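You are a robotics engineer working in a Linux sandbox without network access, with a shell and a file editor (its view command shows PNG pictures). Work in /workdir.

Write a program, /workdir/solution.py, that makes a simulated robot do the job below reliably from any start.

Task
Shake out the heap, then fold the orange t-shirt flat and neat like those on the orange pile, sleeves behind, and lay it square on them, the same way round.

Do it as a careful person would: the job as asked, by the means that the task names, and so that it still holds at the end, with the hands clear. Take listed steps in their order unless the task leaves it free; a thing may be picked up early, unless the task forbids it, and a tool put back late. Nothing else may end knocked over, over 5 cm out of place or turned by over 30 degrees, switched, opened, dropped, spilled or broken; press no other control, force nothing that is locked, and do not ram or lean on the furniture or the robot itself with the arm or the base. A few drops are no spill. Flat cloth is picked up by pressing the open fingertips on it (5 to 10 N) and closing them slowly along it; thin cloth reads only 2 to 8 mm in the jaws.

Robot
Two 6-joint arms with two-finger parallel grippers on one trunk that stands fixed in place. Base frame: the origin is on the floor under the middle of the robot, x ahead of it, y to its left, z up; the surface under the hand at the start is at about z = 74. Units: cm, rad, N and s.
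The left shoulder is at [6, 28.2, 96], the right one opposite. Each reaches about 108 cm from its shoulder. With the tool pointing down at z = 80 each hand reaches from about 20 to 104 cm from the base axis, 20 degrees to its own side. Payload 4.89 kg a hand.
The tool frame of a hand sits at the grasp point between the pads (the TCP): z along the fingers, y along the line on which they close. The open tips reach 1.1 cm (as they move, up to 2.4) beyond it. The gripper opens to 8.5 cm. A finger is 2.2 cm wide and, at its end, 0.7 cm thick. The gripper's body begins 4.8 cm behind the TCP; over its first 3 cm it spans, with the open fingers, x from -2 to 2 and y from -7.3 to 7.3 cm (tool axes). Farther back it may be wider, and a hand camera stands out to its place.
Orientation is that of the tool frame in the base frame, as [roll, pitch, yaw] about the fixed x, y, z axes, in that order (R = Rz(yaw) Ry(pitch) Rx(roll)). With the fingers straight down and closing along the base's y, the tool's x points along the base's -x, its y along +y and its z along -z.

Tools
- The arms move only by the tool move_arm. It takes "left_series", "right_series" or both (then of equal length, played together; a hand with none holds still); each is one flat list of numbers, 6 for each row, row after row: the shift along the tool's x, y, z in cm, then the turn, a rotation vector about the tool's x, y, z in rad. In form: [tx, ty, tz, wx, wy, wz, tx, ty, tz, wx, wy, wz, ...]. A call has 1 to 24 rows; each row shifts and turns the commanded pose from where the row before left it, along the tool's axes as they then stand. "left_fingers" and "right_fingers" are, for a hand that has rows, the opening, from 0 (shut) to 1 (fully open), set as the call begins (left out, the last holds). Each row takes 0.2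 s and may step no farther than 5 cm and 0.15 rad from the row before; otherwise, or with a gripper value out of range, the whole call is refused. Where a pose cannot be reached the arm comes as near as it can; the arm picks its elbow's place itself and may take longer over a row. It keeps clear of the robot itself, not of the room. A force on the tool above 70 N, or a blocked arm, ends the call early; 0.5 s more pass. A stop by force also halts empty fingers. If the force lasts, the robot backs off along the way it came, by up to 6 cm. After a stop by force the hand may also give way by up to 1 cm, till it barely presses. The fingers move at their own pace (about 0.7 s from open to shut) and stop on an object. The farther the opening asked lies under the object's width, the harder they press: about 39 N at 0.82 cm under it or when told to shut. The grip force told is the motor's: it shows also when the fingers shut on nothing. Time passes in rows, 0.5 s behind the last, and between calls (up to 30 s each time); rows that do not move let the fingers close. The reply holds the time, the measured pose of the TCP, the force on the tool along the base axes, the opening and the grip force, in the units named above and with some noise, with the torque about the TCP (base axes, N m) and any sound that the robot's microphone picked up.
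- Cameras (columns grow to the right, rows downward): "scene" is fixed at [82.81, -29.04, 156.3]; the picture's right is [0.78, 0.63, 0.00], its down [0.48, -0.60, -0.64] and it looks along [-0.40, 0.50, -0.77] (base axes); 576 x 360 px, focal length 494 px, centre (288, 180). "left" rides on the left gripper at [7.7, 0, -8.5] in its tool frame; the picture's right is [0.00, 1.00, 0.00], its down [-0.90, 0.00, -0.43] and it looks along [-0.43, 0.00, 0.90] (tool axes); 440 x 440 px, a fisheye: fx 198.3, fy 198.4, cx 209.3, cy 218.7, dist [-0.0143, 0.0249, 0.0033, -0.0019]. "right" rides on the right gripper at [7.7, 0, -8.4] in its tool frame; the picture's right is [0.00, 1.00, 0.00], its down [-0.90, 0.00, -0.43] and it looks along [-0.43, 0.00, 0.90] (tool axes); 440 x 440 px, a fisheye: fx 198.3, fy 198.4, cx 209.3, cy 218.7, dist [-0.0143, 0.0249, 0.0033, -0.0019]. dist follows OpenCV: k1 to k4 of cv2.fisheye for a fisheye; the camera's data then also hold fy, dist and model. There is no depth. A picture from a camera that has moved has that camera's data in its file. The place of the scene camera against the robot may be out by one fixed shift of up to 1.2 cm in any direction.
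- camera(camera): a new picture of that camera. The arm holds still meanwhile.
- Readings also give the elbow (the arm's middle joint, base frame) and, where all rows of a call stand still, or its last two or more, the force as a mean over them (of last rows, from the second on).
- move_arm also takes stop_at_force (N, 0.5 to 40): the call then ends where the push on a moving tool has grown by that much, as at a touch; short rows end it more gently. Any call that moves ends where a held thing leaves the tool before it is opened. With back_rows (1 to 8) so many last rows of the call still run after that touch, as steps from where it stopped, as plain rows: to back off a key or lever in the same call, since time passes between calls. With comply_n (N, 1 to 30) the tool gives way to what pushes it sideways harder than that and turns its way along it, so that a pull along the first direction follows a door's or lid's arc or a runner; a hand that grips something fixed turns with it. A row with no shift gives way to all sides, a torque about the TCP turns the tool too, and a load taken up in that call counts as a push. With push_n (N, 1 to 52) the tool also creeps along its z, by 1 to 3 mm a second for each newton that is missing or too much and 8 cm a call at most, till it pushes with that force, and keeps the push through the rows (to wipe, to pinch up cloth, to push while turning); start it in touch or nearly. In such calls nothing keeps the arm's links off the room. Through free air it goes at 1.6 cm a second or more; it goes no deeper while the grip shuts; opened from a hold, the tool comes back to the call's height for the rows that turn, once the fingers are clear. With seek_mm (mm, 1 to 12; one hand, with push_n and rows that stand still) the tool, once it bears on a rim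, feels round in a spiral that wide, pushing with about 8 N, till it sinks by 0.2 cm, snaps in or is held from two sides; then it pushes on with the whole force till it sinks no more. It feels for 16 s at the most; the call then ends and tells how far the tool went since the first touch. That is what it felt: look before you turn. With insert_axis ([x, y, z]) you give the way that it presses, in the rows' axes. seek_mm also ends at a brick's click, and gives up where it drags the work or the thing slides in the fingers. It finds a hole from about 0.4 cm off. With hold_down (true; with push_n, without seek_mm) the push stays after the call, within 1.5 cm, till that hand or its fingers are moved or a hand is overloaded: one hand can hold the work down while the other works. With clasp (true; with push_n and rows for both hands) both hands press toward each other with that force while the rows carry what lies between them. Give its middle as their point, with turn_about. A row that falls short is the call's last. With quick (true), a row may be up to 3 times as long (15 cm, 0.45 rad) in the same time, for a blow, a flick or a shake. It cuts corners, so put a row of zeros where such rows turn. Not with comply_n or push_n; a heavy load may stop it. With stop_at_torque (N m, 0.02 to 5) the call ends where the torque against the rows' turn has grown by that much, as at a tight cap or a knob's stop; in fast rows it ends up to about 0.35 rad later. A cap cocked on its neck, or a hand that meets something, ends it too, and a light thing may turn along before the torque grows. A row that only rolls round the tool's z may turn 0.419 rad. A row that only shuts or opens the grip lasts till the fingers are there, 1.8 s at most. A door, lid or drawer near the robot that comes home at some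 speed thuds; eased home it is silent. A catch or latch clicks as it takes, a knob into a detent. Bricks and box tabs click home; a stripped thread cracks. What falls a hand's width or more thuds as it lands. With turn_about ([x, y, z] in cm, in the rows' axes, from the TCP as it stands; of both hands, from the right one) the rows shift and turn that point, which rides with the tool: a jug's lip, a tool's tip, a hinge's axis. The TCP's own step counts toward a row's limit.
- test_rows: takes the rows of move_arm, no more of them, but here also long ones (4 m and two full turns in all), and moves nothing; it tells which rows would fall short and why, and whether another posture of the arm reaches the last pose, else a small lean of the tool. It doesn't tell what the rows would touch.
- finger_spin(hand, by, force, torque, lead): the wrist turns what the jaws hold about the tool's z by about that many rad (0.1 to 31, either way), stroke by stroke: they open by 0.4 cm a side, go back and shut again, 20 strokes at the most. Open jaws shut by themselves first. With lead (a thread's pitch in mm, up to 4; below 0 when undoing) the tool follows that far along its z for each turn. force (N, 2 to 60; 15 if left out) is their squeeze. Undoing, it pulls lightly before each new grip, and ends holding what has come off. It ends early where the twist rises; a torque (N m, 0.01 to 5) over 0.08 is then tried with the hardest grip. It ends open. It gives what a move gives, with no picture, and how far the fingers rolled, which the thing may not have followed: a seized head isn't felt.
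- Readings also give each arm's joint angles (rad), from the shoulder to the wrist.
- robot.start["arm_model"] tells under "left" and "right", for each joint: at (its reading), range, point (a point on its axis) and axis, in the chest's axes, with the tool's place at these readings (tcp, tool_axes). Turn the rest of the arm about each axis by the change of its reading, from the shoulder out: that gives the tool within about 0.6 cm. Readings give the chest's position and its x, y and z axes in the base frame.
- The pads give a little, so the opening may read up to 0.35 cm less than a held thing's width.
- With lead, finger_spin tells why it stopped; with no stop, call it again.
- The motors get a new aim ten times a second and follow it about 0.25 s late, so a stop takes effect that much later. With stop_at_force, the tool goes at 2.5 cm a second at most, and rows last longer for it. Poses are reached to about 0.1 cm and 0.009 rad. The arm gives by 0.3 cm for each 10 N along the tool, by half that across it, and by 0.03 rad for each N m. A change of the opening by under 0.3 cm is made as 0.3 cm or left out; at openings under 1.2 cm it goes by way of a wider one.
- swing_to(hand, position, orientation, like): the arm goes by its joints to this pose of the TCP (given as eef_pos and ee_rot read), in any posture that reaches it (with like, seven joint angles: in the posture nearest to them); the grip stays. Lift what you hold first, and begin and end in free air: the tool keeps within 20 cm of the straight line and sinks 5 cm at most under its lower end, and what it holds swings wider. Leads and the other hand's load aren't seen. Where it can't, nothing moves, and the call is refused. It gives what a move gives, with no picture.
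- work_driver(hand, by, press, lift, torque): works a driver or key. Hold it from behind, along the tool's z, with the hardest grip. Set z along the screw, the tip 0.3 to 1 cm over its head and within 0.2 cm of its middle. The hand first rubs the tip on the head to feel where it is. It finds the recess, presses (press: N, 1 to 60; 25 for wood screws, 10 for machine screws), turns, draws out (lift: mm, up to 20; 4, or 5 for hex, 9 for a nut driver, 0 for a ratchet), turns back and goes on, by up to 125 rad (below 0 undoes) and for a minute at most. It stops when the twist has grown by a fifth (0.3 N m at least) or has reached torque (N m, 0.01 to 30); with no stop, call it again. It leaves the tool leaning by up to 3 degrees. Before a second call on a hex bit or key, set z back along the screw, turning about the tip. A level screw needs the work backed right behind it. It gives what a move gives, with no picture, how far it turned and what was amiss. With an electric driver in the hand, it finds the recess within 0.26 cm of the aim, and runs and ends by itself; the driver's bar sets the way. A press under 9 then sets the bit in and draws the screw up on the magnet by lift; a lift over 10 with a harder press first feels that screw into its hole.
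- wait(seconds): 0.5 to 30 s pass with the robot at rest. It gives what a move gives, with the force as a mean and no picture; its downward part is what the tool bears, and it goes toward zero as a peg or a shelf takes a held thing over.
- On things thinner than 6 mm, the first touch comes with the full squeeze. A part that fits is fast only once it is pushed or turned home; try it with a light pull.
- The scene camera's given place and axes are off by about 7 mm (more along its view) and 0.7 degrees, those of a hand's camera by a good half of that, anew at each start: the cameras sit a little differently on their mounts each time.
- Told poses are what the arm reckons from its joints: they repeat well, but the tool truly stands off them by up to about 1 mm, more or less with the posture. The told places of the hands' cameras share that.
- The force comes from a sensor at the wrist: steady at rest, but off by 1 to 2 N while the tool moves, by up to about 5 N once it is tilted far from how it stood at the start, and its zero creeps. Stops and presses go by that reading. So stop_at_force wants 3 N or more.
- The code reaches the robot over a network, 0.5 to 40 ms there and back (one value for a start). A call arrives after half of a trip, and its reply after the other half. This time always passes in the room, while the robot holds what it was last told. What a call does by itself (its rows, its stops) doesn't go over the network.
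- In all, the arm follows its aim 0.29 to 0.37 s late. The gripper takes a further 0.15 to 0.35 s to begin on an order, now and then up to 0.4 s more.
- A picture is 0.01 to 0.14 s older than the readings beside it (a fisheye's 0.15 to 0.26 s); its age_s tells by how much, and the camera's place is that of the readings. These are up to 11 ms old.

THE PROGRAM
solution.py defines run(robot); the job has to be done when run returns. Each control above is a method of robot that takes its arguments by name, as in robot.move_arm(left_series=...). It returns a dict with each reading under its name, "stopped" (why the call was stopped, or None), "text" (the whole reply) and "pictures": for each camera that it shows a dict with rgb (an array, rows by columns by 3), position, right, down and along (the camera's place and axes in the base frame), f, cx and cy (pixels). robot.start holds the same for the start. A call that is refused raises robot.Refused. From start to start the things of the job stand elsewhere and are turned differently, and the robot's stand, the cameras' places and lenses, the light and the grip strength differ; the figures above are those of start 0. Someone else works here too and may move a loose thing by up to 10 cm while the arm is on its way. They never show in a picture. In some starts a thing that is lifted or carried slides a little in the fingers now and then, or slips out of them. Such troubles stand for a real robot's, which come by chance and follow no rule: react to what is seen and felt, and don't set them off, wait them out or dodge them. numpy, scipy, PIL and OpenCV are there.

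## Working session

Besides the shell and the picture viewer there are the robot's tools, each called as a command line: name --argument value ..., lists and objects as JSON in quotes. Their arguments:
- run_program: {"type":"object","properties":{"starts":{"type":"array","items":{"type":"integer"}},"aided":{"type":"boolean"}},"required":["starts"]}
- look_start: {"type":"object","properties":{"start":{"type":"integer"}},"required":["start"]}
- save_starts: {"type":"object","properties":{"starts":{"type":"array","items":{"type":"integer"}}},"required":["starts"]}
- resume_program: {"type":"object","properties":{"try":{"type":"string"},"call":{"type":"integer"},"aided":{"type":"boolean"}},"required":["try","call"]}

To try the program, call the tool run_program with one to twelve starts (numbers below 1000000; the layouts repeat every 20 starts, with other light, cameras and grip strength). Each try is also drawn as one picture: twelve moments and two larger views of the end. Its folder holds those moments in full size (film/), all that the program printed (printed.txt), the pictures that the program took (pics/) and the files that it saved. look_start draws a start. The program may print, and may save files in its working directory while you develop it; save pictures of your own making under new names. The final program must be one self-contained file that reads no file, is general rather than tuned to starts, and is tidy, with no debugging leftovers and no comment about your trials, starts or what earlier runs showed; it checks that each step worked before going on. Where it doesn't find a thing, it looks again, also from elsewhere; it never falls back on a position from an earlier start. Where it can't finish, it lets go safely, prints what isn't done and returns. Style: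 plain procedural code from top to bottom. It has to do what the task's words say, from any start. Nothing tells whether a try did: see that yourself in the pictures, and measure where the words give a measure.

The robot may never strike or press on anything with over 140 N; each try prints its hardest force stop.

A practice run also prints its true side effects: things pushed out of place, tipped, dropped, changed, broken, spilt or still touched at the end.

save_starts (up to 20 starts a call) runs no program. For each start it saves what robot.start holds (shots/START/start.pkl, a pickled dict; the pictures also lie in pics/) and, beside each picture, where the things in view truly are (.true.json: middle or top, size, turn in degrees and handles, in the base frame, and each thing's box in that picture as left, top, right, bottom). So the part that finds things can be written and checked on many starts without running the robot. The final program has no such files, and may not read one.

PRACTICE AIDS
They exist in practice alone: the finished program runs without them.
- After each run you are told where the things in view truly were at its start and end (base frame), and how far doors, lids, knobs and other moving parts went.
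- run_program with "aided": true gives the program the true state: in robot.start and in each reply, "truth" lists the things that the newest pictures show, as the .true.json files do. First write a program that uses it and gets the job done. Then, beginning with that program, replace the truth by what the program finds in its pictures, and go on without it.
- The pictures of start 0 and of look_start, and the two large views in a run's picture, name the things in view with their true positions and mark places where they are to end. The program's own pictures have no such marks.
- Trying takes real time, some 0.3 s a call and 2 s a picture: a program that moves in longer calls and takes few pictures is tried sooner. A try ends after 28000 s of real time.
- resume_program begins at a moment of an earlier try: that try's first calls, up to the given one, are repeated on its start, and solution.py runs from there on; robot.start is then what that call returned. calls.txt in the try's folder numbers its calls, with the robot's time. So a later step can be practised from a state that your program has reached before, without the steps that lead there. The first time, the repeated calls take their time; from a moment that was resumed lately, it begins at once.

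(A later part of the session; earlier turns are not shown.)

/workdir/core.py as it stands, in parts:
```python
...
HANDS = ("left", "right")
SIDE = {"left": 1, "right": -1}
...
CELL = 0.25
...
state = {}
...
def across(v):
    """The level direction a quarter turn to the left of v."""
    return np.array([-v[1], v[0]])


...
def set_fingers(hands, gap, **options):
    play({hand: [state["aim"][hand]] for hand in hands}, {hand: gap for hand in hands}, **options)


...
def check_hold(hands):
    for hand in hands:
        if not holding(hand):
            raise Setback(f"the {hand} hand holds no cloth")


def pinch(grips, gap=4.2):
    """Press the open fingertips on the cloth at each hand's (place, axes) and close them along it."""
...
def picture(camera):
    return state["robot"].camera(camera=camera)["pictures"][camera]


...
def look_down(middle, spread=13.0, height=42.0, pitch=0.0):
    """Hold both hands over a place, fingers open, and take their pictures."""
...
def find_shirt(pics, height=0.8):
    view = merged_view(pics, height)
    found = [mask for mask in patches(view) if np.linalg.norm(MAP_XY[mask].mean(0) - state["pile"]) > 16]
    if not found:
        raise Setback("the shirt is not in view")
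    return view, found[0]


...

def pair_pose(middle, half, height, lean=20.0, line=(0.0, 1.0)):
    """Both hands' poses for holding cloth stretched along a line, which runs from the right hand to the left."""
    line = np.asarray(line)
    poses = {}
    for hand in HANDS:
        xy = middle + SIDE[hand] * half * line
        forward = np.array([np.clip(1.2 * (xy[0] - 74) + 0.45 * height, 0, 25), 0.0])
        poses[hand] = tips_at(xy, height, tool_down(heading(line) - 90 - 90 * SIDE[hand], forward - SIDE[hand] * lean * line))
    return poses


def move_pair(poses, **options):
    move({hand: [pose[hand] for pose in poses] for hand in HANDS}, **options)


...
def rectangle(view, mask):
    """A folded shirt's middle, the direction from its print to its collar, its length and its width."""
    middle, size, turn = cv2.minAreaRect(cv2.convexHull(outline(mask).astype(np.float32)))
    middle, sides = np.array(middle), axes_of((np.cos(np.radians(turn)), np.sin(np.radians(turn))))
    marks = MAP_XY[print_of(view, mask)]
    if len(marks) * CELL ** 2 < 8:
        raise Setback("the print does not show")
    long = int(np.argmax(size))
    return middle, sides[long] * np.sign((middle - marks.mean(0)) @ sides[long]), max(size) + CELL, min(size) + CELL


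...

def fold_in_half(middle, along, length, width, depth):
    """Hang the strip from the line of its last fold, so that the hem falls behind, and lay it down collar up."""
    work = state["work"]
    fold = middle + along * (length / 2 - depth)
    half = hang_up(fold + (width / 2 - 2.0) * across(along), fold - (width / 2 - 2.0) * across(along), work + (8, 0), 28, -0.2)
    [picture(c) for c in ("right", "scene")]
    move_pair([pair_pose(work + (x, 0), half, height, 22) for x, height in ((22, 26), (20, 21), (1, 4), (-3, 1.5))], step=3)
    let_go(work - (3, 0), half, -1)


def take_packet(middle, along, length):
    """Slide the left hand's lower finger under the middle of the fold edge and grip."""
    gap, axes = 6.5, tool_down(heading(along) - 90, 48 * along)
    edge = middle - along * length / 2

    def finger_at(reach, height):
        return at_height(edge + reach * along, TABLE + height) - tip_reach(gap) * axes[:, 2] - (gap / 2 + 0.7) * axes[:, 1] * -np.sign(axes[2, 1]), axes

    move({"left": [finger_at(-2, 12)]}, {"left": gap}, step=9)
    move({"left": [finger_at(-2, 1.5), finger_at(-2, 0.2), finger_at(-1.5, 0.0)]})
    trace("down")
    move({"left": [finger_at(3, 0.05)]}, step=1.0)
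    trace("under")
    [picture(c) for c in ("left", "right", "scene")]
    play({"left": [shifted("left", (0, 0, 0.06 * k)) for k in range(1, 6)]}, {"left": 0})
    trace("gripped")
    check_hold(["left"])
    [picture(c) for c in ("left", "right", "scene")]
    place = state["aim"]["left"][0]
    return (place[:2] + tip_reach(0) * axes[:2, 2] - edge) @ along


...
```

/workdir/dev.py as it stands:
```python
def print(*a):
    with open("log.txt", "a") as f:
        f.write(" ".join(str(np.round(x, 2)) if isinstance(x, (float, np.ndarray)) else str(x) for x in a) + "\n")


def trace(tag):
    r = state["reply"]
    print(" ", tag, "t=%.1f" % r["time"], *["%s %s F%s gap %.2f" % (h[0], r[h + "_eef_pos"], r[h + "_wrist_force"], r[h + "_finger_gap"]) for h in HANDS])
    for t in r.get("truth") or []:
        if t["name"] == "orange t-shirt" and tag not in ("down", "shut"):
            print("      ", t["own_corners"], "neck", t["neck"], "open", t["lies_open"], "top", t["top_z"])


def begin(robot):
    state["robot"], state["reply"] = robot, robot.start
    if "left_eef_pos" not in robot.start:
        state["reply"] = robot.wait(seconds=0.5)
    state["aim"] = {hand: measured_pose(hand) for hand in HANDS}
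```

```bash
cd /workdir && cat dev.py m3.py m4.py; cat sheet.py ov.py
```

```text
def print(*a):
    with open("log.txt", "a") as f:
        f.write(" ".join(str(np.round(x, 2)) if isinstance(x, (float, np.ndarray)) else str(x) for x in a) + "\n")


def trace(tag):
    r = state["reply"]
    print(" ", tag, "t=%.1f" % r["time"], *["%s %s F%s gap %.2f" % (h[0], r[h + "_eef_pos"], r[h + "_wrist_force"], r[h + "_finger_gap"]) for h in HANDS])
    for t in r.get("truth") or []:
        if t["name"] == "orange t-shirt" and tag not in ("down", "shut"):
            print("      ", t["own_corners"], "neck", t["neck"], "open", t["lies_open"], "top", t["top_z"])


def begin(robot):
    state["robot"], state["reply"] = robot, robot.start
    if "left_eef_pos" not in robot.start:
        state["reply"] = robot.wait(seconds=0.5)
    state["aim"] = {hand: measured_pose(hand) for hand in HANDS}


def spread_out(pics):
    last = None
    for attempt in range(5):
        view, mask = find_shirt(pics)
        hems = hem_candidates(mask)
        print("LOOK area %.0f" % area(mask), [round(float(h[0]), 2) for h in hems[:3]])
        trace("look")
        try:
            if hems and hems[0][0] < 1.0:
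                _, middle, inward, p, q = hems[0]
                face = face_up(view, mask, middle, inward)
                top = top_misfit(mask, middle, inward)
                print("HEM", middle, inward, face, top)
                if top < 1.5 and face and abs(inward[0]) > 0.9:
                    return mask, *fit_body(mask, middle, inward)
                last = shake_and_lay(grip_point(mask, p), grip_point(mask, q), inward, not face)
            else:
                p, q = choose_grips(mask, last)
                print("GRIPS", p, q)
                last = shake_and_lay(grip_point(mask, p), grip_point(mask, q))
        except Setback as e:
            print("SETBACK", e)
            set_fingers(HANDS, 4)
            move({h: [shifted(h, (0, 0, 8))] for h in HANDS})
            last = None
        pics = look_down(state["work"])


def run(robot):
    begin(robot)
    variant = [(17, 20), (15, 20), (19, 21), (17, 23)][int(round(robot.start["pictures"]["scene"]["position"][2])) % 4]
    pics = look_at_table()
    print("pile", state["pile"], "work", state["work"], "variant", variant)
    fold_sides(*spread_out(pics), *variant)
    view, mask = find_shirt(look_down(state["work"]), 1.5)
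    print("STRIP", cv2.minAreaRect(outline(mask).astype(np.float32)), variant)
    trace("end")


def run(robot):
    begin(robot)
    state["pile"], state["work"] = np.array([87.0, 42.6]), np.array([55.0, 8.0])
    view, mask = find_shirt([picture(h) for h in HANDS], 1.5)
    middle, back, length, width = rectangle(view, mask)
    print("STRIP", middle, back, length, width)
    fold_in_half(middle, -back, length, width, 22.5)
    view, mask = find_shirt(look_down(state["work"] + (8, 0), height=34), 2.5)
    packet = rectangle(view, mask)
    print("PACKET", *packet)
    trace("packet")
    pile, top = (np.array([85.6, 42.5]), np.array([1.0, 0]), 22.5, 18.9), 4.2
    move({"right": [(np.array([62.0, -14.0, 90.0]), tool_down(90, (10, 50)))]}, step=10)
    lay_on_pile(*packet[:3], pile, top)
    pv, top = look_at_pile()
    print("DONE", *rectangle(pv, patch_at(pv, state["pile"])), top)
    trace("end")
import sys, glob, cv2, numpy as np
def sheet(files, out, cols=3, scale=1.0):
    ims=[]
    for f in files:
        im=cv2.imread(f)
        if im.shape[1]!=440: im=cv2.resize(im,(440,int(im.shape[0]*440/im.shape[1])),interpolation=cv2.INTER_AREA)
        im=cv2.copyMakeBorder(im,0,max(0,440-im.shape[0]),0,0,0)[:440]
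        cv2.putText(im,f.split('/')[-1][:-4],(2,12),0,0.45,(0,255,255),1); ims.append(im)
    while len(ims)%cols: ims.append(np.zeros_like(ims[0]))
    im=np.vstack([np.hstack(ims[i:i+cols]) for i in range(0,len(ims),cols)])
    if scale!=1: im=cv2.resize(im,None,fx=scale,fy=scale,interpolation=cv2.INTER_CUBIC if scale>1 else cv2.INTER_AREA)
    cv2.imwrite(out,im)
if __name__=='__main__':
    sheet(sys.argv[3:], 'viz/s.png', int(sys.argv[1]), float(sys.argv[2]))
import sys
from devlib import *
# usage: ov.py x0 x1 y0 y1 res z cols files...
x0,x1,y0,y1,res,z=map(float,sys.argv[1:7]); cols=int(sys.argv[7])
ims=[]
for f in sys.argv[8:]:
    im=grid(ortho(loadpic(f),z,x0,x1,y0,y1,res),x0,x1,y0,y1,res,5 if res<0.11 else 10)
    cv2.putText(im,'/'.join(f.split('/')[1::2])[:-4],(40,im.shape[0]-6),0,0.45,(0,255,255),1); ims.append(im)
while len(ims)%cols: ims.append(np.zeros_like(ims[0]))
save('viz/o.png',np.vstack([np.hstack(ims[i:i+cols]) for i in range(0,len(ims),cols)]))
```

```bash
cd /workdir && ls runs && ls runs/016* runs/016*/pics | head -60; cat e5.py; echo ------; cat e6.py; echo -----; cat e7.py
```

```text
002_start0
003_start0
003_start10
004_start0
005_start0
006_start0
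007_start0
008_start0
011_start0
011_start1
011_start3
011_start9
012_start0
012_start3
013_start0
014_start0
014_start11
014_start13
014_start14
014_start2
014_start3
014_start4
014_start8
015_start0
016_start0
runs/016_start0:
calls.txt
film
film.png
log.txt
pics
printed.txt
solution.py

runs/016_start0/pics:
071_left.json
071_left.png
072_right.json
072_right.png
079_right.json
079_right.png
080_scene.json
080_scene.png
087_left.json
087_left.png
088_right.json
088_right.png

def side(sign, far, near, a, b, line_y):
    """sign=+1: left side."""
    pts = {far: np.array(a, float), near: np.array(b, float)}
    go({h: [((p[0], p[1], 84), down()), ((p[0], p[1], 77.2), None)] for h, p in pts.items()}, {h: 0.45 for h in pts})
    go({h: [((p[0], p[1], 76.55), None)] for h, p in pts.items()})
    show("down")
    if sign > 0:
        hold({h: 0 for h in pts}, 1, push_n=6)
    else:
        go({h: [((p[0], p[1], 76.75), None)] for h, p in pts.items()}, {h: 0 for h in pts}, step=0.04)
    show("shut")
    tracks = {}
    for h, p in pts.items():
        r = abs(p[1] - line_y)
        tr = []
        for t in np.linspace(0, 1, 10)[1:]:
            ang = np.pi * t
            lean = 30 * t
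            R = down(0, 0, sign * lean)
            tip = np.array([p[0], line_y + sign * (r - 0.8) * np.cos(ang) + sign * 0.8 * (1 - t), 74.5 + 0.75 * r * np.sin(ang) + 1.6 * t])
            tr.append((tip - 2.3 * R[:, 2], R))
        tracks[h] = tr
    play(tracks)
    show("over", True)
    look("scene")
    hold({h: 0.3 for h in pts}, 1)
    go({h: [(S["aim"][h][0] + (0, -sign * 2.5, 6), None)] for h in pts})
    show("free")


def run(robot):
    begin(robot)
    go({"left": [((76, 21, 95), down())], "right": [((45, 5, 95), down())]})
    side(1, "left", "right", (76.5, 20.7), (46, 21.5), 14.6)
    go({"left": [((70, 30, 100), down()), ((45, 12, 100), None)], "right": [((50, -12, 100), down()), ((74, -15, 100), None)]})
    look("left"); look("right")
    side(-1, "right", "left", (77, -9.4), (46, -13.8), -3.4)
    go({"left": [((45, 15, 100), down()), ((58, 20, 108), None)], "right": [((74, -10, 100), down()), ((58, -12, 108), None)]}, {"left": 1, "right": 1})
    look("left"); look("right"); look("scene")
    show("seen", True)
------

def side(sign, far, near, a, b, line_y):
    pts = {far: np.array(a, float), near: np.array(b, float)}
    go({h: [((p[0], p[1], 84), down()), ((p[0], p[1], 77.6), None), ((p[0], p[1], 76.6), None)] for h, p in pts.items()}, {h: 0.5 for h in pts})
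    hold({h: 0 for h in pts}, 1, push_n=6)
    show("shut")
    tracks = {}
    for h, p in pts.items():
        r = abs(p[1] - line_y)
        tr = []
        for t in np.linspace(0, 1, 10)[1:]:
            ang = np.pi * t
            lean = 30 * t
            R = down(0, 0, sign * lean)
            tip = np.array([p[0], line_y + sign * (r - 0.8) * np.cos(ang) + sign * 0.8 * (1 - t), 74.5 + 0.7 * r * np.sin(ang) + 1.6 * t])
            tr.append((tip - 2.3 * R[:, 2], R))
        tracks[h] = tr
    play(tracks)
    hold({h: 0.3 for h in pts}, 1)
    go({h: [(S["aim"][h][0] + (0, -sign * 2, 6), None)] for h in pts})
    show("free")


def run(robot):
    begin(robot)
    side(-1, "right", "left", (76.3, -7.6), (46, -13.0), -2.6)
    go({"left": [((45, 22, 95), down()), ((60, 10, 106), None)], "right": [((72, -15, 90), down()), ((65, -25, 100), down(90, 25))]}, {"left": 1, "right": 1})
    P = cloth_points(look("left"), 75.3, (25, 90, -18, 28))
    x1 = np.percentile(P[:, 0], 99.3)
    Q = P[P[:, 0] > x1 - 3]
    y0, y1 = np.percentile(Q[:, 1], [2, 98])
    x0 = P[:, 0].min()
    Q = P[(P[:, 0] > x0 + 4) & (P[:, 0] < x0 + 8)]
    ym = np.mean(np.percentile(Q[:, 1], [2, 98]))
    print(x0, x1, y0, y1, ym)
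    R = {"left": down(-90, 22), "right": down(90, 22)}
    ys = {"left": y1 - 2.8, "right": y0 + 2.8}
    def at(h, x, z, shift=0.0, lean=0.0):
        Q = Rot.from_euler("y", -lean, degrees=True).as_matrix() @ R[h]
        return np.array([x, ys[h] + shift, z]) - 2.3 * Q[:, 2], Q
    go({h: [at(h, x1 - 1.2, 84), at(h, x1 - 1.2, 76), at(h, x1 - 1.2, 74.9)] for h in HANDS}, {"left": 0.55, "right": 0.55})
    show("down")
    hold({h: 0 for h in HANDS}, 1, push_n=6)
    show("shut")
    fold = x0 + 22.3
    r = x1 - 1.5 - fold
    shift = ym - (y0 + y1) / 2
    play({h: [at(h, fold + (r - 1.0 * t) * np.cos(np.pi * t), 75 + 0.6 * r * np.sin(np.pi * t) + 3 * t, shift * t, 25 * t) for t in np.linspace(0, 1, 17)[1:]] for h in HANDS})
    show("over", True)
    look("scene")
    hold({h: 0.35 for h in HANDS}, 1)
    go({"left": [(S["aim"]["left"][0] + (-3, 1, 6), None), ((50, 10, 100), down())], "right": [(S["aim"]["right"][0] + (-3, -1, 6), None), ((50, -25, 100), down())]})
    hold({h: 1 for h in HANDS}, 1)
    look("left"); look("right"); look("scene")
    show("seen", True)
-----

def run(robot):
    begin(robot)
    P = cloth_points(look("left"), 75.5, (25, 90, -18, 28))
    x1 = np.percentile(P[:, 0], 99.3)
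    Q = P[P[:, 0] > x1 - 3]
    ym = np.mean(np.percentile(Q[:, 1], [2, 98]))
    print(x1, ym)
    gap, tilt = 6.5, 48
    def R(p):
        return turned((0, -1, 0), p, down(-90))
    def low(x, z):
        Q = R(-tilt)
        side = Q[:, 1] * -np.sign(Q[2, 1])
        return np.array([x, ym, z]) - tip_reach(gap) * Q[:, 2] - (gap / 2 + 0.7) * side, Q
    go({"left": [low(x1 + 2, 84), low(x1 + 2, 75.5), low(x1 + 2, 74.2)]}, {"left": gap / 8.5})
    show("down")
    go({"left": [low(x1 + 1.5, 74.0)]})
    show("down")
    go({"left": [low(x1 - 3, 74.05)]}, step=1.0)
    show("in", True)
    look("left"); look("scene")
    go({"left": [(S["aim"]["left"][0] + (0, 0, 0.3), None)]}, {"left": 0}, step=0.06)
    show("shut", True)
    look("left"); look("scene")
    p = S["aim"]["left"][0]
    go({"left": [((p[0] - 4, ym, 88), R(-30)), ((p[0] - 10, ym, 96), R(-10)), ((p[0] - 10, ym, 104), R(0)), ((68, ym + 8, 104), R(0))], "right": [((45, -25, 92), down(90, 50))] * 4}, step=3)
    show("up", True)
    look("right"); look("scene")
    go({"left": [((76, ym + 8, 97), R(25)), ((70, ym + 8, 90), R(40)), ((58, ym + 8, 80), R(48)), ((55, ym + 8, 77.5), R(48))]}, step=2.5)
    show("laid", True)
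    look("scene")
    hold({"left": 0.45}, 1)
    go({"left": [((49, ym + 8, 78), None), ((47, ym + 8, 86), None), ((62, ym + 8, 100), down())]})
    look("left"); look("right"); look("scene")
    show("seen", True)
```

```bash
cd /workdir && cat runs/014_start0/calls.txt | cut -c1-140; cat devlib.py
```

```text
1 1.8 s move_arm
2 2.7 s move_arm
3 2.7 s camera
4 2.8 s camera
5 3.7 s move_arm
6 3.7 s camera
7 6.5 s move_arm
8 8.0 s move_arm
9 13.7 s move_arm
10 16.9 s move_arm
11 17.8 s move_arm
12 18.7 s move_arm
13 19.6 s move_arm
14 20.5 s move_arm
15 21.4 s move_arm
16 22.3 s move_arm
17 23.2 s move_arm
18 25.9 s move_arm
19 30.6 s move_arm
20 33.1 s move_arm
21 34.1 s move_arm
22 36.1 s move_arm
23 37.0 s move_arm
24 37.0 s camera
25 37.0 s camera
26 38.9 s move_arm
27 40.4 s move_arm
28 42.1 s move_arm
29 45.2 s move_arm
30 46.1 s move_arm
31 47.0 s move_arm
32 49.5 s move_arm
33 54.2 s move_arm
34 55.7 s move_arm
35 56.6 s move_arm
36 58.3 s move_arm
37 59.2 s move_arm
38 59.2 s camera
39 59.2 s camera
40 62.1 s move_arm
41 63.6 s move_arm
42 69.3 s move_arm
43 73.2 s move_arm
44 74.1 s move_arm
45 75.0 s move_arm
46 77.5 s move_arm
47 80.4 s move_arm
48 80.4 s camera
49 80.5 s camera
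50 80.5 s camera
51 83.6 s move_arm
52 85.1 s move_arm
53 86.2 s move_arm
54 87.9 s move_arm
55 88.8 s move_arm
56 88.8 s camera
57 88.9 s camera
import numpy as np, cv2, pickle, json
def project(pic, P):
    P=np.asarray(P,float)-np.asarray(pic['position'])
    x=P@np.asarray(pic['right']); y=P@np.asarray(pic['down']); z=P@np.asarray(pic['along'])
    if 'dist' in pic:
        r=np.hypot(x,y)+1e-9; t=np.arctan2(r,z); k=pic['dist']; t2=t*t
        d=t*(1+t2*(k[0]+t2*(k[1]+t2*(k[2]+t2*k[3]))))
        d=np.where(t<1.4,d,10)
        return np.stack([pic['cx']+pic['f']*d*x/r, pic['cy']+pic['fy']*d*y/r],-1)
    z=np.maximum(z,1e-3)
    return np.stack([pic['cx']+pic['f']*x/z, pic['cy']+pic['f']*y/z],-1)
def ortho(pic,z=74,x0=10,x1=115,y0=-75,y1=75,res=0.2):
    xs=np.arange(x1,x0,-res); ys=np.arange(y1,y0,-res)
    X,Y=np.meshgrid(xs,ys,indexing='ij')
    uv=project(pic,np.stack([X,Y,np.full_like(X,z)],-1)).astype(np.float32)
    return cv2.remap(pic['rgb'],uv[...,0],uv[...,1],cv2.INTER_CUBIC)
def grid(img,x0=10,x1=115,y0=-75,y1=75,res=0.2,step=10):
    img=img.copy()
    for x in range(int(np.ceil(x0/step))*step,int(x1)+1,step):
        r=int((x1-x)/res); cv2.line(img,(0,r),(12,r),(255,255,0),1); cv2.putText(img,str(x),(14,r+4),0,0.4,(255,255,0),1)
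        for y in range(int(np.ceil(y0/step))*step,int(y1)+1,step):
            c=int((y1-y)/res); cv2.circle(img,(c,r),1,(0,255,255),-1)
    for y in range(int(np.ceil(y0/step))*step,int(y1)+1,step):
        c=int((y1-y)/res); cv2.putText(img,str(y),(c-10,12),0,0.4,(255,255,0),1)
    return img
def save(n,img): cv2.imwrite(n,np.ascontiguousarray(img[:,:,::-1]) if img.ndim==3 else img)
def loadpic(path):
    d=json.load(open(path[:-4]+'.json')); d={k:(np.array(v) if isinstance(v,list) else v) for k,v in d.items()}
    d['rgb']=cv2.imread(path)[:,:,::-1].copy(); return d
```

```bash
cd /workdir && cat runs/016_start0/log.txt; python3 sheet.py 3 1.0 runs/016_start0/pics/071_left.png runs/016_start0/pics/072_right.png runs/016_start0/pics/079_right.png runs/016_start0/pics/080_scene.png runs/016_start0/pics/087_left.png runs/016_start0/pics/088_right.png
```

```text
STRIP [51.57  7.1 ] [-0.01  1.  ] 43.54 18.66
  down t=93.2 l [59.59, 7.77, 76.93] F[0.2, 1.2, 3.5] gap 4.22 r [43.68, 7.93, 76.93] F[-0.2, 1.7, 1.3] gap 4.22
  shut t=98.9 l [59.63, 7.81, 77.17] F[0.4, 0.7, 5.3] gap 0.63 r [43.72, 8.02, 76.86] F[-0.7, 1.5, 6.3] gap 0.44
  lifted t=102.8 l [63.21, 16.87, 104.28] F[-0.1, -2.7, -0.1] gap 0.44 r [63.06, -0.87, 104.28] F[-0.1, 1.6, -0.1] gap 0.41
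       [[62.4, 11.3, 82.0], [61.0, -1.2, 82.8], [63.7, 8.2, 88.2], [61.8, 5.7, 87.5]] neck [64.9, 8.6, 83.0] open 0.11 top 104.6
PACKET [60.91  6.8 ] [ 0.02 -1.  ] 24.47 22.26
  packet t=112.3 l [71.69, 20.96, 107.65] F[-0.3, -0.1, -0.1] gap 8.51 r [71.55, -4.97, 107.68] F[-0.6, 0.1, 0.5] gap 8.51
       [[69.7, 12.8, 76.0], [63.7, -5.2, 75.2], [66.5, 5.8, 74.9], [66.0, 7.5, 74.8]] neck [71.3, 8.5, 74.4] open 0.31 top 78.3
MISSED left [60.6 19.7 90.1] [61.54 19.49 91.15] time: 117.3 | left_eef_pos: [61.54, 19.49, 91.15] | left_ee_rot: [2.384, 0.159, 0.203] | left_wrist_force: [-0.1, -1.5, 0.8] | left_torque: [0.25, 0.04, -0.01] | left_finger_gap: 6.51 | left_grasp_force: 0.1 | left_joint angles: [-0.143, 0.351, 0.0, 1.958, 2.208, 0.806, -3.06] | left_elbow: [20.61, 43.43, 135.91] | left hand out of reach, approached as far as the arm can: row 11 (row 11: joint 6 at its end (1 is at the shoulder); short by 1.5 cm and 0.244 rad) | right_eef_pos: [62.07, -14.0, 89.74] | right_ee_rot: [-2.906, 0.866, -1.464] | right_wrist_force: [-1.2, 1.6, 0.8] | right_torque: [-0.14, -0.09, -0.06] | right_finger_gap: 8.51 | right_grasp_force: 0.1 | right_joint angles: [-0.073, 0.431, 0.0, 2.056, 2.641, 0.693, -1.569] | right_elbow: [23.8, -42.6, 134.59] | left joints allow a turn about the tool's z of: [0.0, -6.109] | chest position: [-0.0, 0.01, 95.98] | chest axes: [[1.0, 0.0, 0.0], [0.0, 1.0, 0.0], [0.0, 0.0, 1.0]]
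```

View /workdir/viz/s.png

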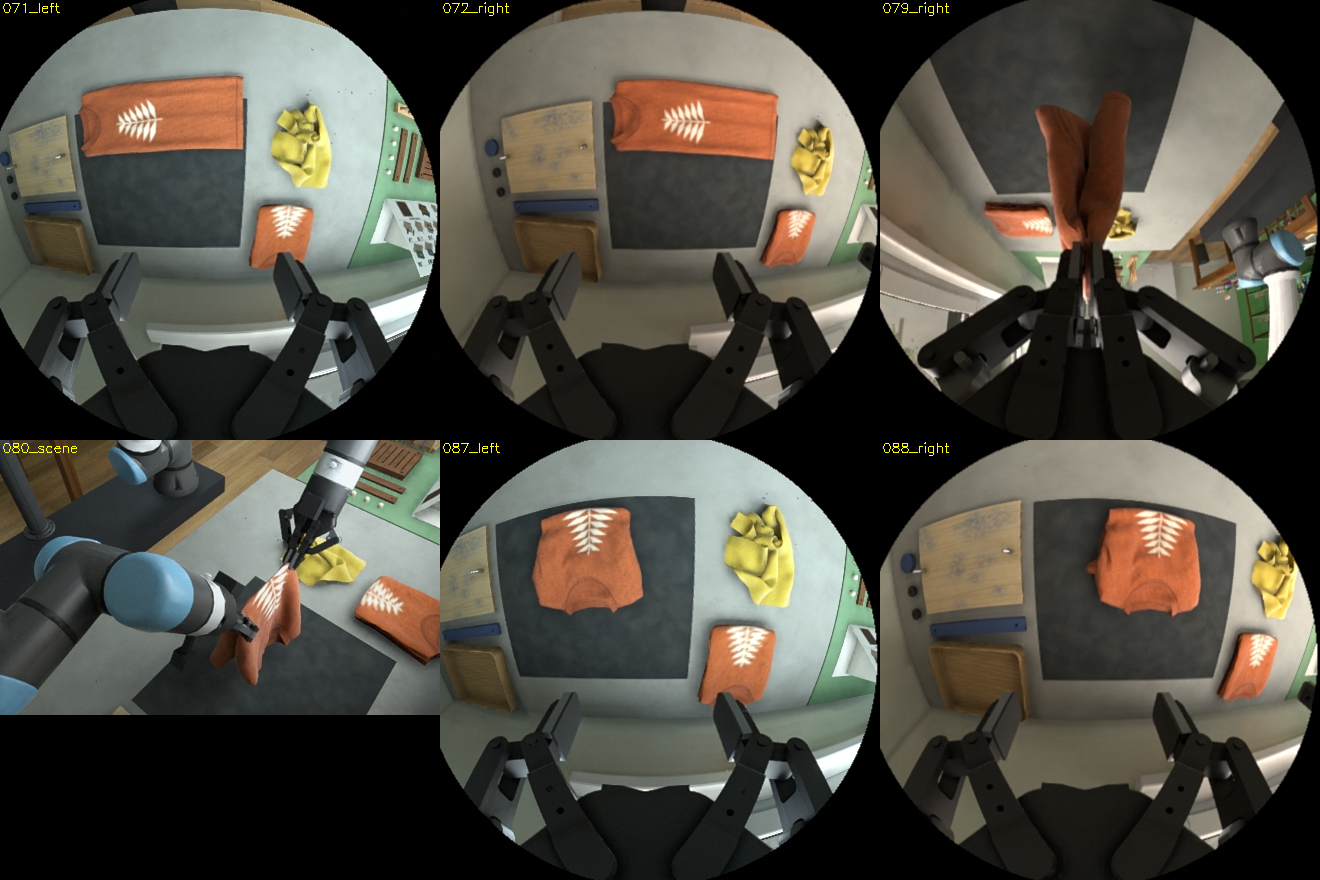

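View /workdir/runs/016_start0/film.png

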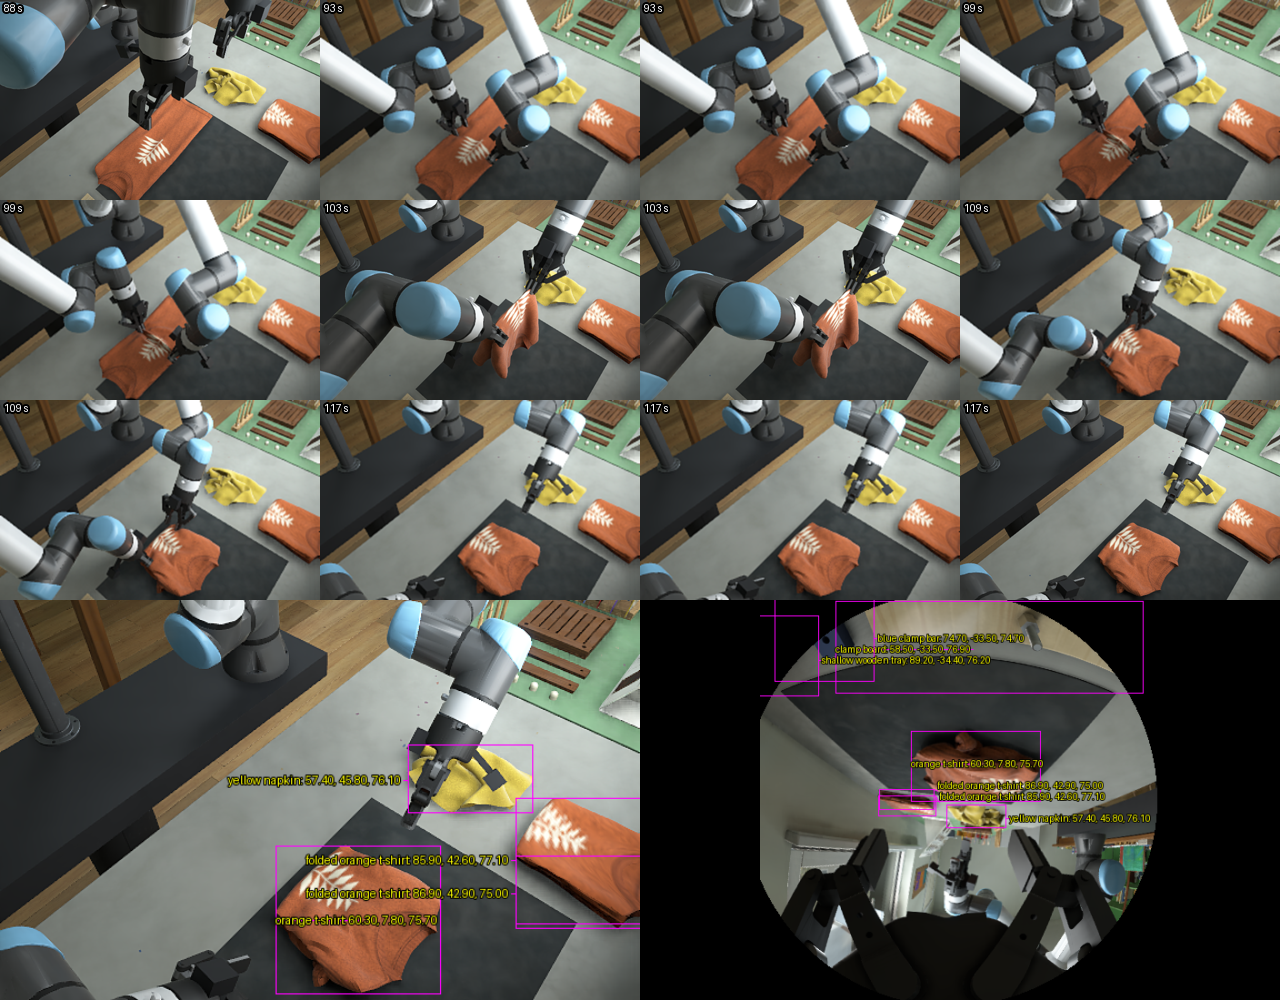

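```bash
cd /workdir && ls runs/008_start0/pics runs/007_start0/pics runs/006_start0/pics | tr '\n' ' '; python3 sheet.py 4 0.9 $(ls runs/008_start0/pics/*.png | tail -11); cat runs/008_start0/printed.txt | cut -c1-300
```

```text
runs/006_start0/pics: 046_scene.json 046_scene.png 053_scene.json 053_scene.png 058_left.json 058_left.png 059_right.json 059_right.png 065_scene.json 065_scene.png 070_left.json 070_left.png 071_right.json 071_right.png 072_scene.json 072_scene.png  runs/007_start0/pics: 061_right.json 061_right.png 071_left.json 071_left.png 076_scene.json 076_scene.png 081_left.json 081_left.png 082_right.json 082_right.png 083_scene.json 083_scene.png  runs/008_start0/pics: 085_scene.json 085_scene.png 086_left.json 086_left.png 091_left.json 091_left.png 092_scene.json 092_scene.png 094_left.json 094_left.png 095_scene.json 095_scene.png 099_right.json 099_right.png 100_scene.json 100_scene.png 102_scene.json 102_scene.png 105_left.json 105_left.png 106_right.json 106_right.png 107_scene.json 107_scene.png 57.36774999999989 5.592500000000001
down t=108.5  l [57.92, 5.53, 78.3] F[-0.6, 0.4, 2.2] gap 6.51 r [50.04, -24.91, 99.85] F[-0.5, 0.0, -0.1] gap 8.51
down t=109.4  l [57.49, 5.53, 78.26] F[2.2, 0.6, 5.9] gap 6.55 r [50.04, -24.92, 99.85] F[-0.2, 0.3, 0.3] gap 8.51
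in t=111.1  l [52.97, 5.58, 78.21] F[1.8, 0.4, 5.7] gap 6.55 r [50.03, -24.92, 99.85] F[-0.3, 0.2, 0.3] gap 8.51
     [[37.0, 7.0, 74.2], [36.9, 5.8, 74.2], [47.0, 5.9, 76.5], [46.4, 6.6, 75.0]] neck [39.0, 5.3, 74.2] open 0.24 top 79.1
shut t=114.9  l [52.95, 5.56, 78.45] F[-0.2, 0.6, 1.4] gap 0.89 r [50.04, -24.92, 99.85] F[-0.5, 0.1, 0.4] gap 8.51
     [[36.8, 7.1, 74.4], [37.0, 6.1, 74.2], [47.3, 5.8, 76.3], [46.2, 6.6, 74.9]] neck [38.8, 5.4, 74.2] open 0.22 top 79.8
up t=122.1  l [68.05, 13.59, 103.88] F[-0.3, -0.7, -0.5] gap 0.85 r [45.02, -24.95, 92.06] F[-0.7, 0.2, 1.1] gap 8.51
     [[64.9, 15.1, 86.8], [66.0, 14.0, 87.0], [67.2, 14.0, 97.5], [68.6, 14.8, 95.2]] neck [69.3, 13.1, 87.5] open 0.11 top 105.7
laid t=126.5  l [54.94, 13.54, 77.58] F[1.4, -1.5, 1.0] gap 0.81 r [45.01, -24.95, 92.06] F[-1.1, 0.1, 1.1] gap 8.51
     [[69.9, 16.2, 75.2], [70.1, 13.8, 75.6], [60.5, 14.0, 75.0], [62.4, 15.0, 76.8]] neck [70.4, 13.9, 76.0] open 0.2 top 80.5
seen t=132.1  l [62.04, 13.53, 99.97] F[-0.1, 0.1, 0.0] gap 3.81 r [45.03, -24.95, 92.06] F[-0.9, 0.5, 1.2] gap 8.51
     [[70.0, 16.2, 74.9], [70.3, 13.7, 75.5], [60.5, 14.0, 75.2], [62.6, 15.0, 77.0]] neck [70.7, 13.9, 75.9] open 0.23 top 79.3
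```

View /workdir/viz/s.png

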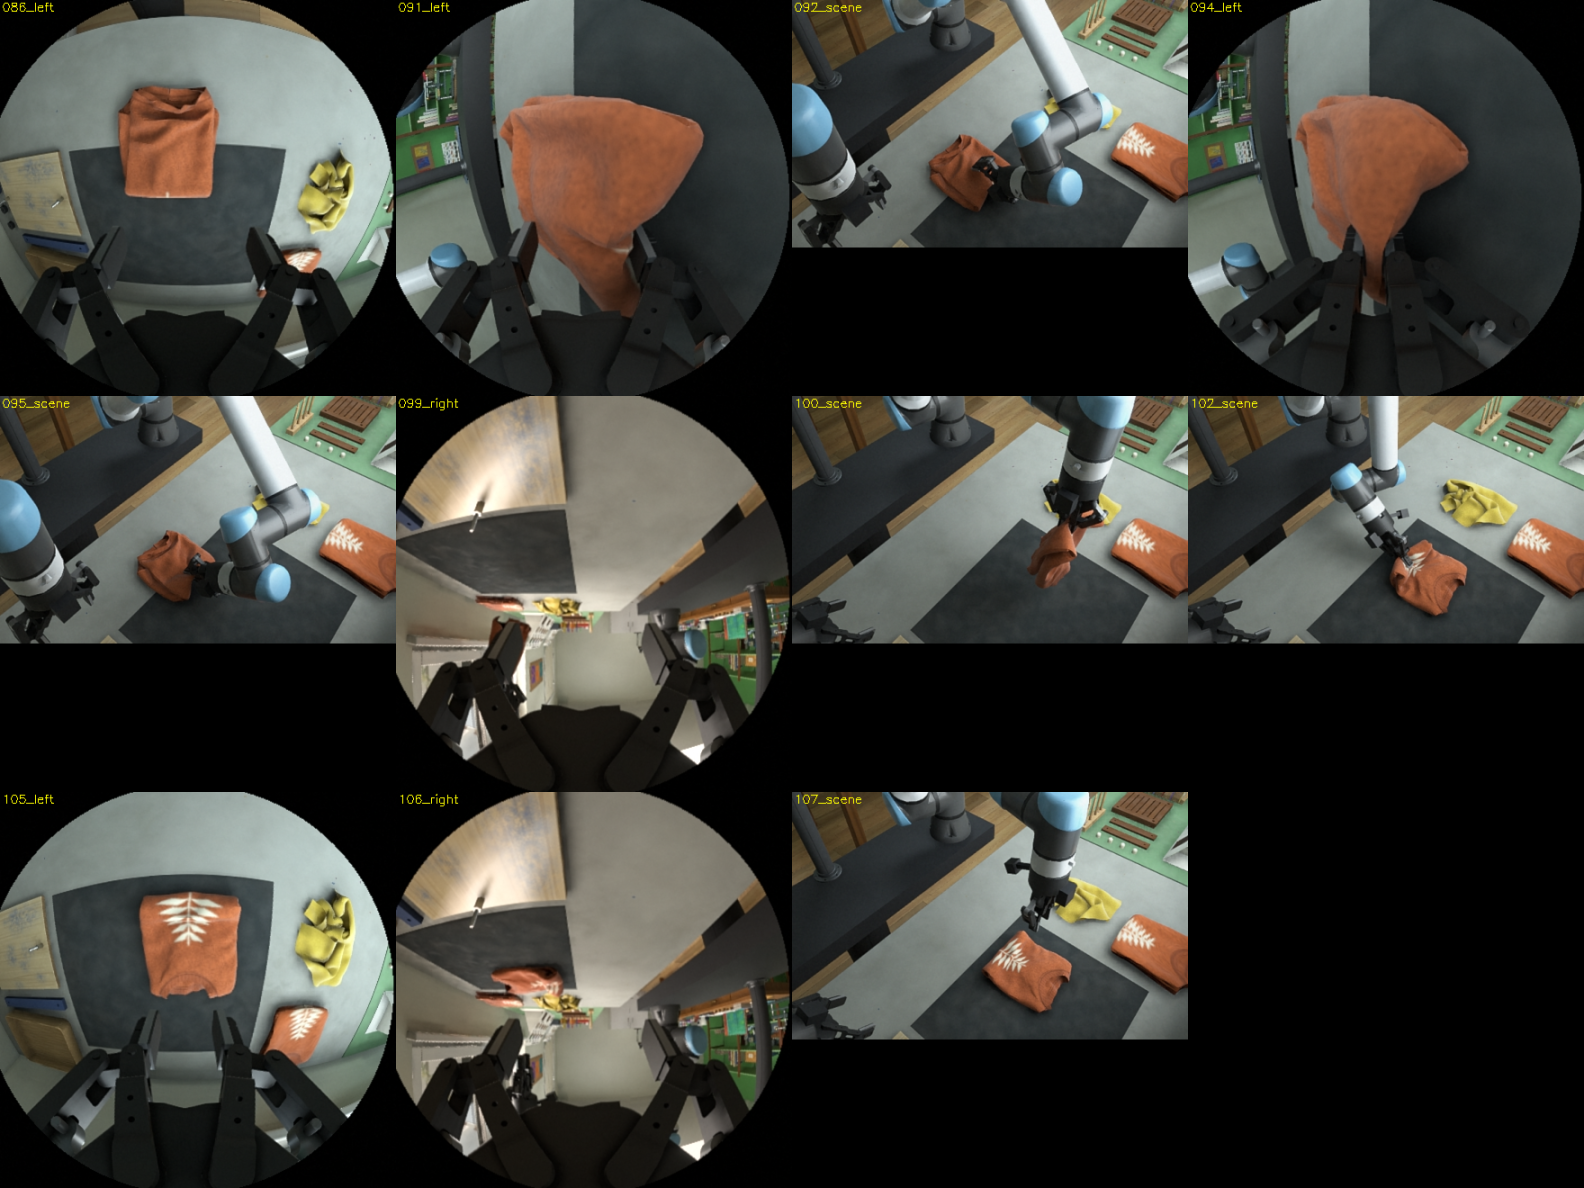

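```bash
cd /workdir && python3 - <<'E'
import re
s=open('core.py').read()
s=s.replace('''def pair_pose(middle, half, height, lean=20.0, line=(0.0, 1.0)):''','''def pair_pose(middle, half, height, lean=20.0, line=(0.0, 1.0), tilt=(0.0, 0.0)):''')
s=s.replace('''forward - SIDE[hand] * lean * line))''','''forward + tilt - SIDE[hand] * lean * line))''')
a=s.index('def fold_in_half'); b=s.index('def take_packet')
s=s[:a]+'''def fold_in_half(middle, along, length, width, depth, height=11.0):
    """Lift the strip a little at the line of its last fold and roll the hem's half under the collar's half."""
    fold, half = middle + along * (length / 2 - depth), width / 2 - 2.0
    line = across(along) * np.sign(across(along) @ (1, 1))

    def pose(reach, height, tilt=0.0):
        return pair_pose(fold + reach * along, half, height, 20, line, tilt * along)

    pinch({hand: (fold + SIDE[hand] * half * line, pose(0, 0)[hand][1]) for hand in HANDS})
    back = 0.75 * height
    end = back - (length - depth) * 2 + height + 1
    move_pair([pose(0.15 * back, 0.4 * height), pose(back, height)], step=2.5)
    check_hold(HANDS)
    trace("up")
    picture("scene")
    move_pair([pose(-8, height, 10)], step=2.5)
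    trace("mid")
    [picture(c) for c in ("right", "scene")]
    move_pair([pose(end + 7, height - 2, 25), pose(end, 2.0, 35)], step=2.5)
    trace("laid")
    [picture(c) for c in ("right", "scene")]
    check_hold(HANDS)
    set_fingers(HANDS, 3.5)
    move_pair([pose(end - 3, 6, 30), pose(end - 3, 14, 10)], step=4.5)
    return fold + (end + depth / 2) * along


'''+s[b:]
s=s.replace('''    long = int(np.argmax(size))
    return middle, sides[long] * np.sign((middle - marks.mean(0)) @ sides[long]), max(size) + CELL, min(size) + CELL''','''    offset = sides @ (middle - marks.mean(0))
    long = int(np.argmax(size if max(size) > 1.5 * min(size) else abs(offset)))
    return middle, sides[long] * np.sign(offset[long]), size[long] + CELL, size[1 - long] + CELL''')
open('core.py','w').write(s)
E
cat > m4.py <<'E'


def run(robot):
    begin(robot)
    state["pile"], state["work"] = np.array([87.0, 42.6]), np.array([55.0, 8.0])
    view, mask = find_shirt([picture(h) for h in HANDS], 1.5)
    middle, back, length, width = rectangle(view, mask)
    print("STRIP", middle, back, length, width)
    place = fold_in_half(middle, -back, length, width, 22.5)
    view, mask = find_shirt(look_down(place, height=34), 2.5)
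    packet = rectangle(view, mask)
    print("PACKET", *packet)
    trace("packet")
E
cat core.py dev.py m4.py > solution.py
```

```text
(no output)
```

resume_program --try "014_start0" --call 55 --aided true

```text
start 0: the program crashed; ended at 102 s after 11 calls; force stops 0; side effects: te shirt is still touched; picture: runs/017_start0/film.png
truly, at the start (base frame, cm): orange t-shirt middle [54.8, 1.5, 77.6], its own corners (two of the hem, then the upper outer ends) [[48.8, 1.3, 74.4], [54.5, 1.8, 74.3], [58.2, -7.8, 74.3], [50.5, 8.6, 74.3]], the middle of its top edge [63.2, 0.1, 74.4], 19% lying open; clamp board middle [58.5, -33.5, 76.9], turned -90.0 degrees; blue clamp bar middle [74.7, -33.5, 74.7], turned -90.0 degrees; black knob nut middle [63.0, -52.7, 74.8], turned 90.0 degrees; yellow napkin middle [57.4, 45.8, 76.1], its own corners [[53.3, 51.2, 74.0], [49.5, 39.9, 75.0], [55.0, 38.0, 74.1], [69.3, 56.1, 74.1]], 26% lying open; round blue block middle [55.0, -53.5, 74.8], turned 90.0 degrees; black knob nut middle [69.5, -52.7, 74.8], turned 90.0 degrees; shallow wooden tray middle [89.2, -34.4, 76.2], turned -94.0 degrees; folded orange t-shirt middle [85.9, 42.6, 77.1], turned -90.0 degrees
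truly, at the end (base frame, cm): orange t-shirt middle [51.2, 13.4, 78.2], its own corners (two of the hem, then the upper outer ends) [[53.2, 18.0, 74.3], [46.0, 18.2, 74.1], [54.2, 10.1, 75.3], [45.6, 10.9, 74.5]], the middle of its top edge [51.8, 1.7, 74.4], 23% lying open; yellow napkin middle [57.4, 45.8, 76.1], its own corners [[53.3, 51.2, 74.0], [49.5, 39.9, 75.0], [55.0, 38.0, 74.1], [69.3, 56.1, 74.1]], 26% lying open; folded orange t-shirt middle [85.9, 42.6, 77.1], turned -90.0 degrees; folded orange t-shirt middle [86.9, 42.9, 75.0], turned -93.0 degrees
Traceback (most recent call last):
  File "solution.py", line 657, in run
    place = fold_in_half(middle, -back, length, width, 22.5)
  File "solution.py", line 572, in fold_in_half
    move_pair([pose(end + 7, height - 2, 25), pose(end, 2.0, 35)], step=2.5)
    ~~~~~~~~~^^^^^^^^^^^^^^^^^^^^^^^^^^^^^^^^^^^^^^^^^^^^^^^^^^^^^^^^^^^^^^^
  File "solution.py", line 381, in move_pair
    move({hand: [pose[hand] for pose in poses] for hand in HANDS}, **options)
    ~~~~^^^^^^^^^^^^^^^^^^^^^^^^^^^^^^^^^^^^^^^^^^^^^^^^^^^^^^^^^^^^^^^^^^^^^
  File "solution.py", line 136, in move
    play({hand: [(row[:3], tool_down(row[3], row[4:])) for start, end, count in zip(stop, stop[1:], counts)
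    ~~~~^^^^^^^^^^^^^^^^^^^^^^^^^^^^^^^^^^^^^^^^^^^^^^^^^^^^^^^^^^^^^^^^^^^^^^^^^^^^^^^^^^^^^^^^^^^^^^^^^^^
  File "solution.py", line 115, in play
    raise Setback(f"a move ended early ({stopped or 'out of reach'})")
<run_path>.Setback: a move ended early (out of reach)
```

```bash
cd /workdir && cat runs/017_start0/log.txt; python3 sheet.py 3 1.2 $(ls runs/017_start0/pics/*.png | tail -3)
```

```text
STRIP [51.57  7.1 ] [-0.01  1.  ] 43.54 18.66
  down t=93.3 l [59.63, 7.8, 76.96] F[-0.6, 0.7, 2.7] gap 4.22 r [43.55, 7.91, 76.94] F[-0.4, 1.4, 1.8] gap 4.22
  shut t=96.6 l [59.63, 7.78, 77.18] F[0.0, 1.3, 6.1] gap 0.52 r [43.68, 8.06, 76.86] F[-0.1, 2.8, 6.2] gap 0.41
  up t=98.5 l [59.7, -0.3, 87.3] F[-0.5, 0.6, 0.3] gap 0.52 r [43.51, -0.58, 87.33] F[0.4, 2.7, -1.2] gap 0.41
       [[53.6, 13.1, 74.4], [45.9, 13.3, 74.2], [54.6, -3.5, 74.8], [45.0, -1.4, 74.1]] neck [51.5, -12.1, 74.4] open 0.34 top 87.0
  mid t=100.6 l [59.62, 16.4, 87.38] F[-0.2, 0.6, 0.4] gap 0.48 r [43.49, 16.14, 87.36] F[-0.2, 1.4, 0.1] gap 0.41
       [[53.2, 17.5, 74.3], [45.9, 17.5, 74.2], [54.4, 9.4, 75.3], [45.7, 10.0, 74.5]] neck [52.1, 0.9, 74.4] open 0.23 top 87.1
MISSED left [59.5 31.1 78.6] [59.59 17.11 87.16] time: 101.6 | left_eef_pos: [59.59, 17.11, 87.16] | left_ee_rot: [2.939, 0.346, -0.019] | left_wrist_force: [-0.3, 0.2, 0.8] | left_torque: [0.03, -0.07, -0.02] | left_finger_gap: 0.48 | left_grasp_force: 38.6 | left_joint angles: [0.108, 0.506, 0.0, 1.614, 1.794, 1.339, -3.056] | left_elbow: [26.4, 39.11, 133.2] | left hand out of reach, approached as far as the arm can: row 1 (row 1: joint 6 at its end (1 is at the shoulder); short by 1.1 cm and 0.035 rad) | right_eef_pos: [43.48, 17.95, 86.97] | right_ee_rot: [-2.892, 0.342, -3.087] | right_wrist_force: [-0.2, 1.6, -0.5] | right_torque: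 [-0.17, -0.04, -0.07] | right_finger_gap: 0.41 | right_grasp_force: 39.1 | right_joint angles: [0.962, 0.681, 0.0, 1.424, 2.112, 1.991, 0.951] | right_elbow: [20.71, -19.59, 129.01] | left joints allow a turn about the tool's z of: [0.0, -6.109] | right joints allow a turn about the tool's z of: [2.094, -4.014] | chest position: [-0.0, 0.02, 95.98] | chest axes: [[1.0, 0.0, 0.0], [0.0, 1.0, -0.0001], [0.0, 0.0001, 1.0]]
MISSED right [43.3 30.9 78.6] [43.48 17.95 86.97] time: 101.6 | left_eef_pos: [59.59, 17.11, 87.16] | left_ee_rot: [2.939, 0.346, -0.019] | left_wrist_force: [-0.3, 0.2, 0.8] | left_torque: [0.03, -0.07, -0.02] | left_finger_gap: 0.48 | left_grasp_force: 38.6 | left_joint angles: [0.108, 0.506, 0.0, 1.614, 1.794, 1.339, -3.056] | left_elbow: [26.4, 39.11, 133.2] | left hand out of reach, approached as far as the arm can: row 1 (row 1: joint 6 at its end (1 is at the shoulder); short by 1.1 cm and 0.035 rad) | right_eef_pos: [43.48, 17.95, 86.97] | right_ee_rot: [-2.892, 0.342, -3.087] | right_wrist_force: [-0.2, 1.6, -0.5] | right_torque: [-0.17, -0.04, -0.07] | right_finger_gap: 0.41 | right_grasp_force: 39.1 | right_joint angles: [0.962, 0.681, 0.0, 1.424, 2.112, 1.991, 0.951] | right_elbow: [20.71, -19.59, 129.01] | left joints allow a turn about the tool's z of: [0.0, -6.109] | right joints allow a turn about the tool's z of: [2.094, -4.014] | chest position: [-0.0, 0.02, 95.98] | chest axes: [[1.0, 0.0, 0.0], [0.0, 1.0, -0.0001], [0.0, 0.0001, 1.0]]
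```

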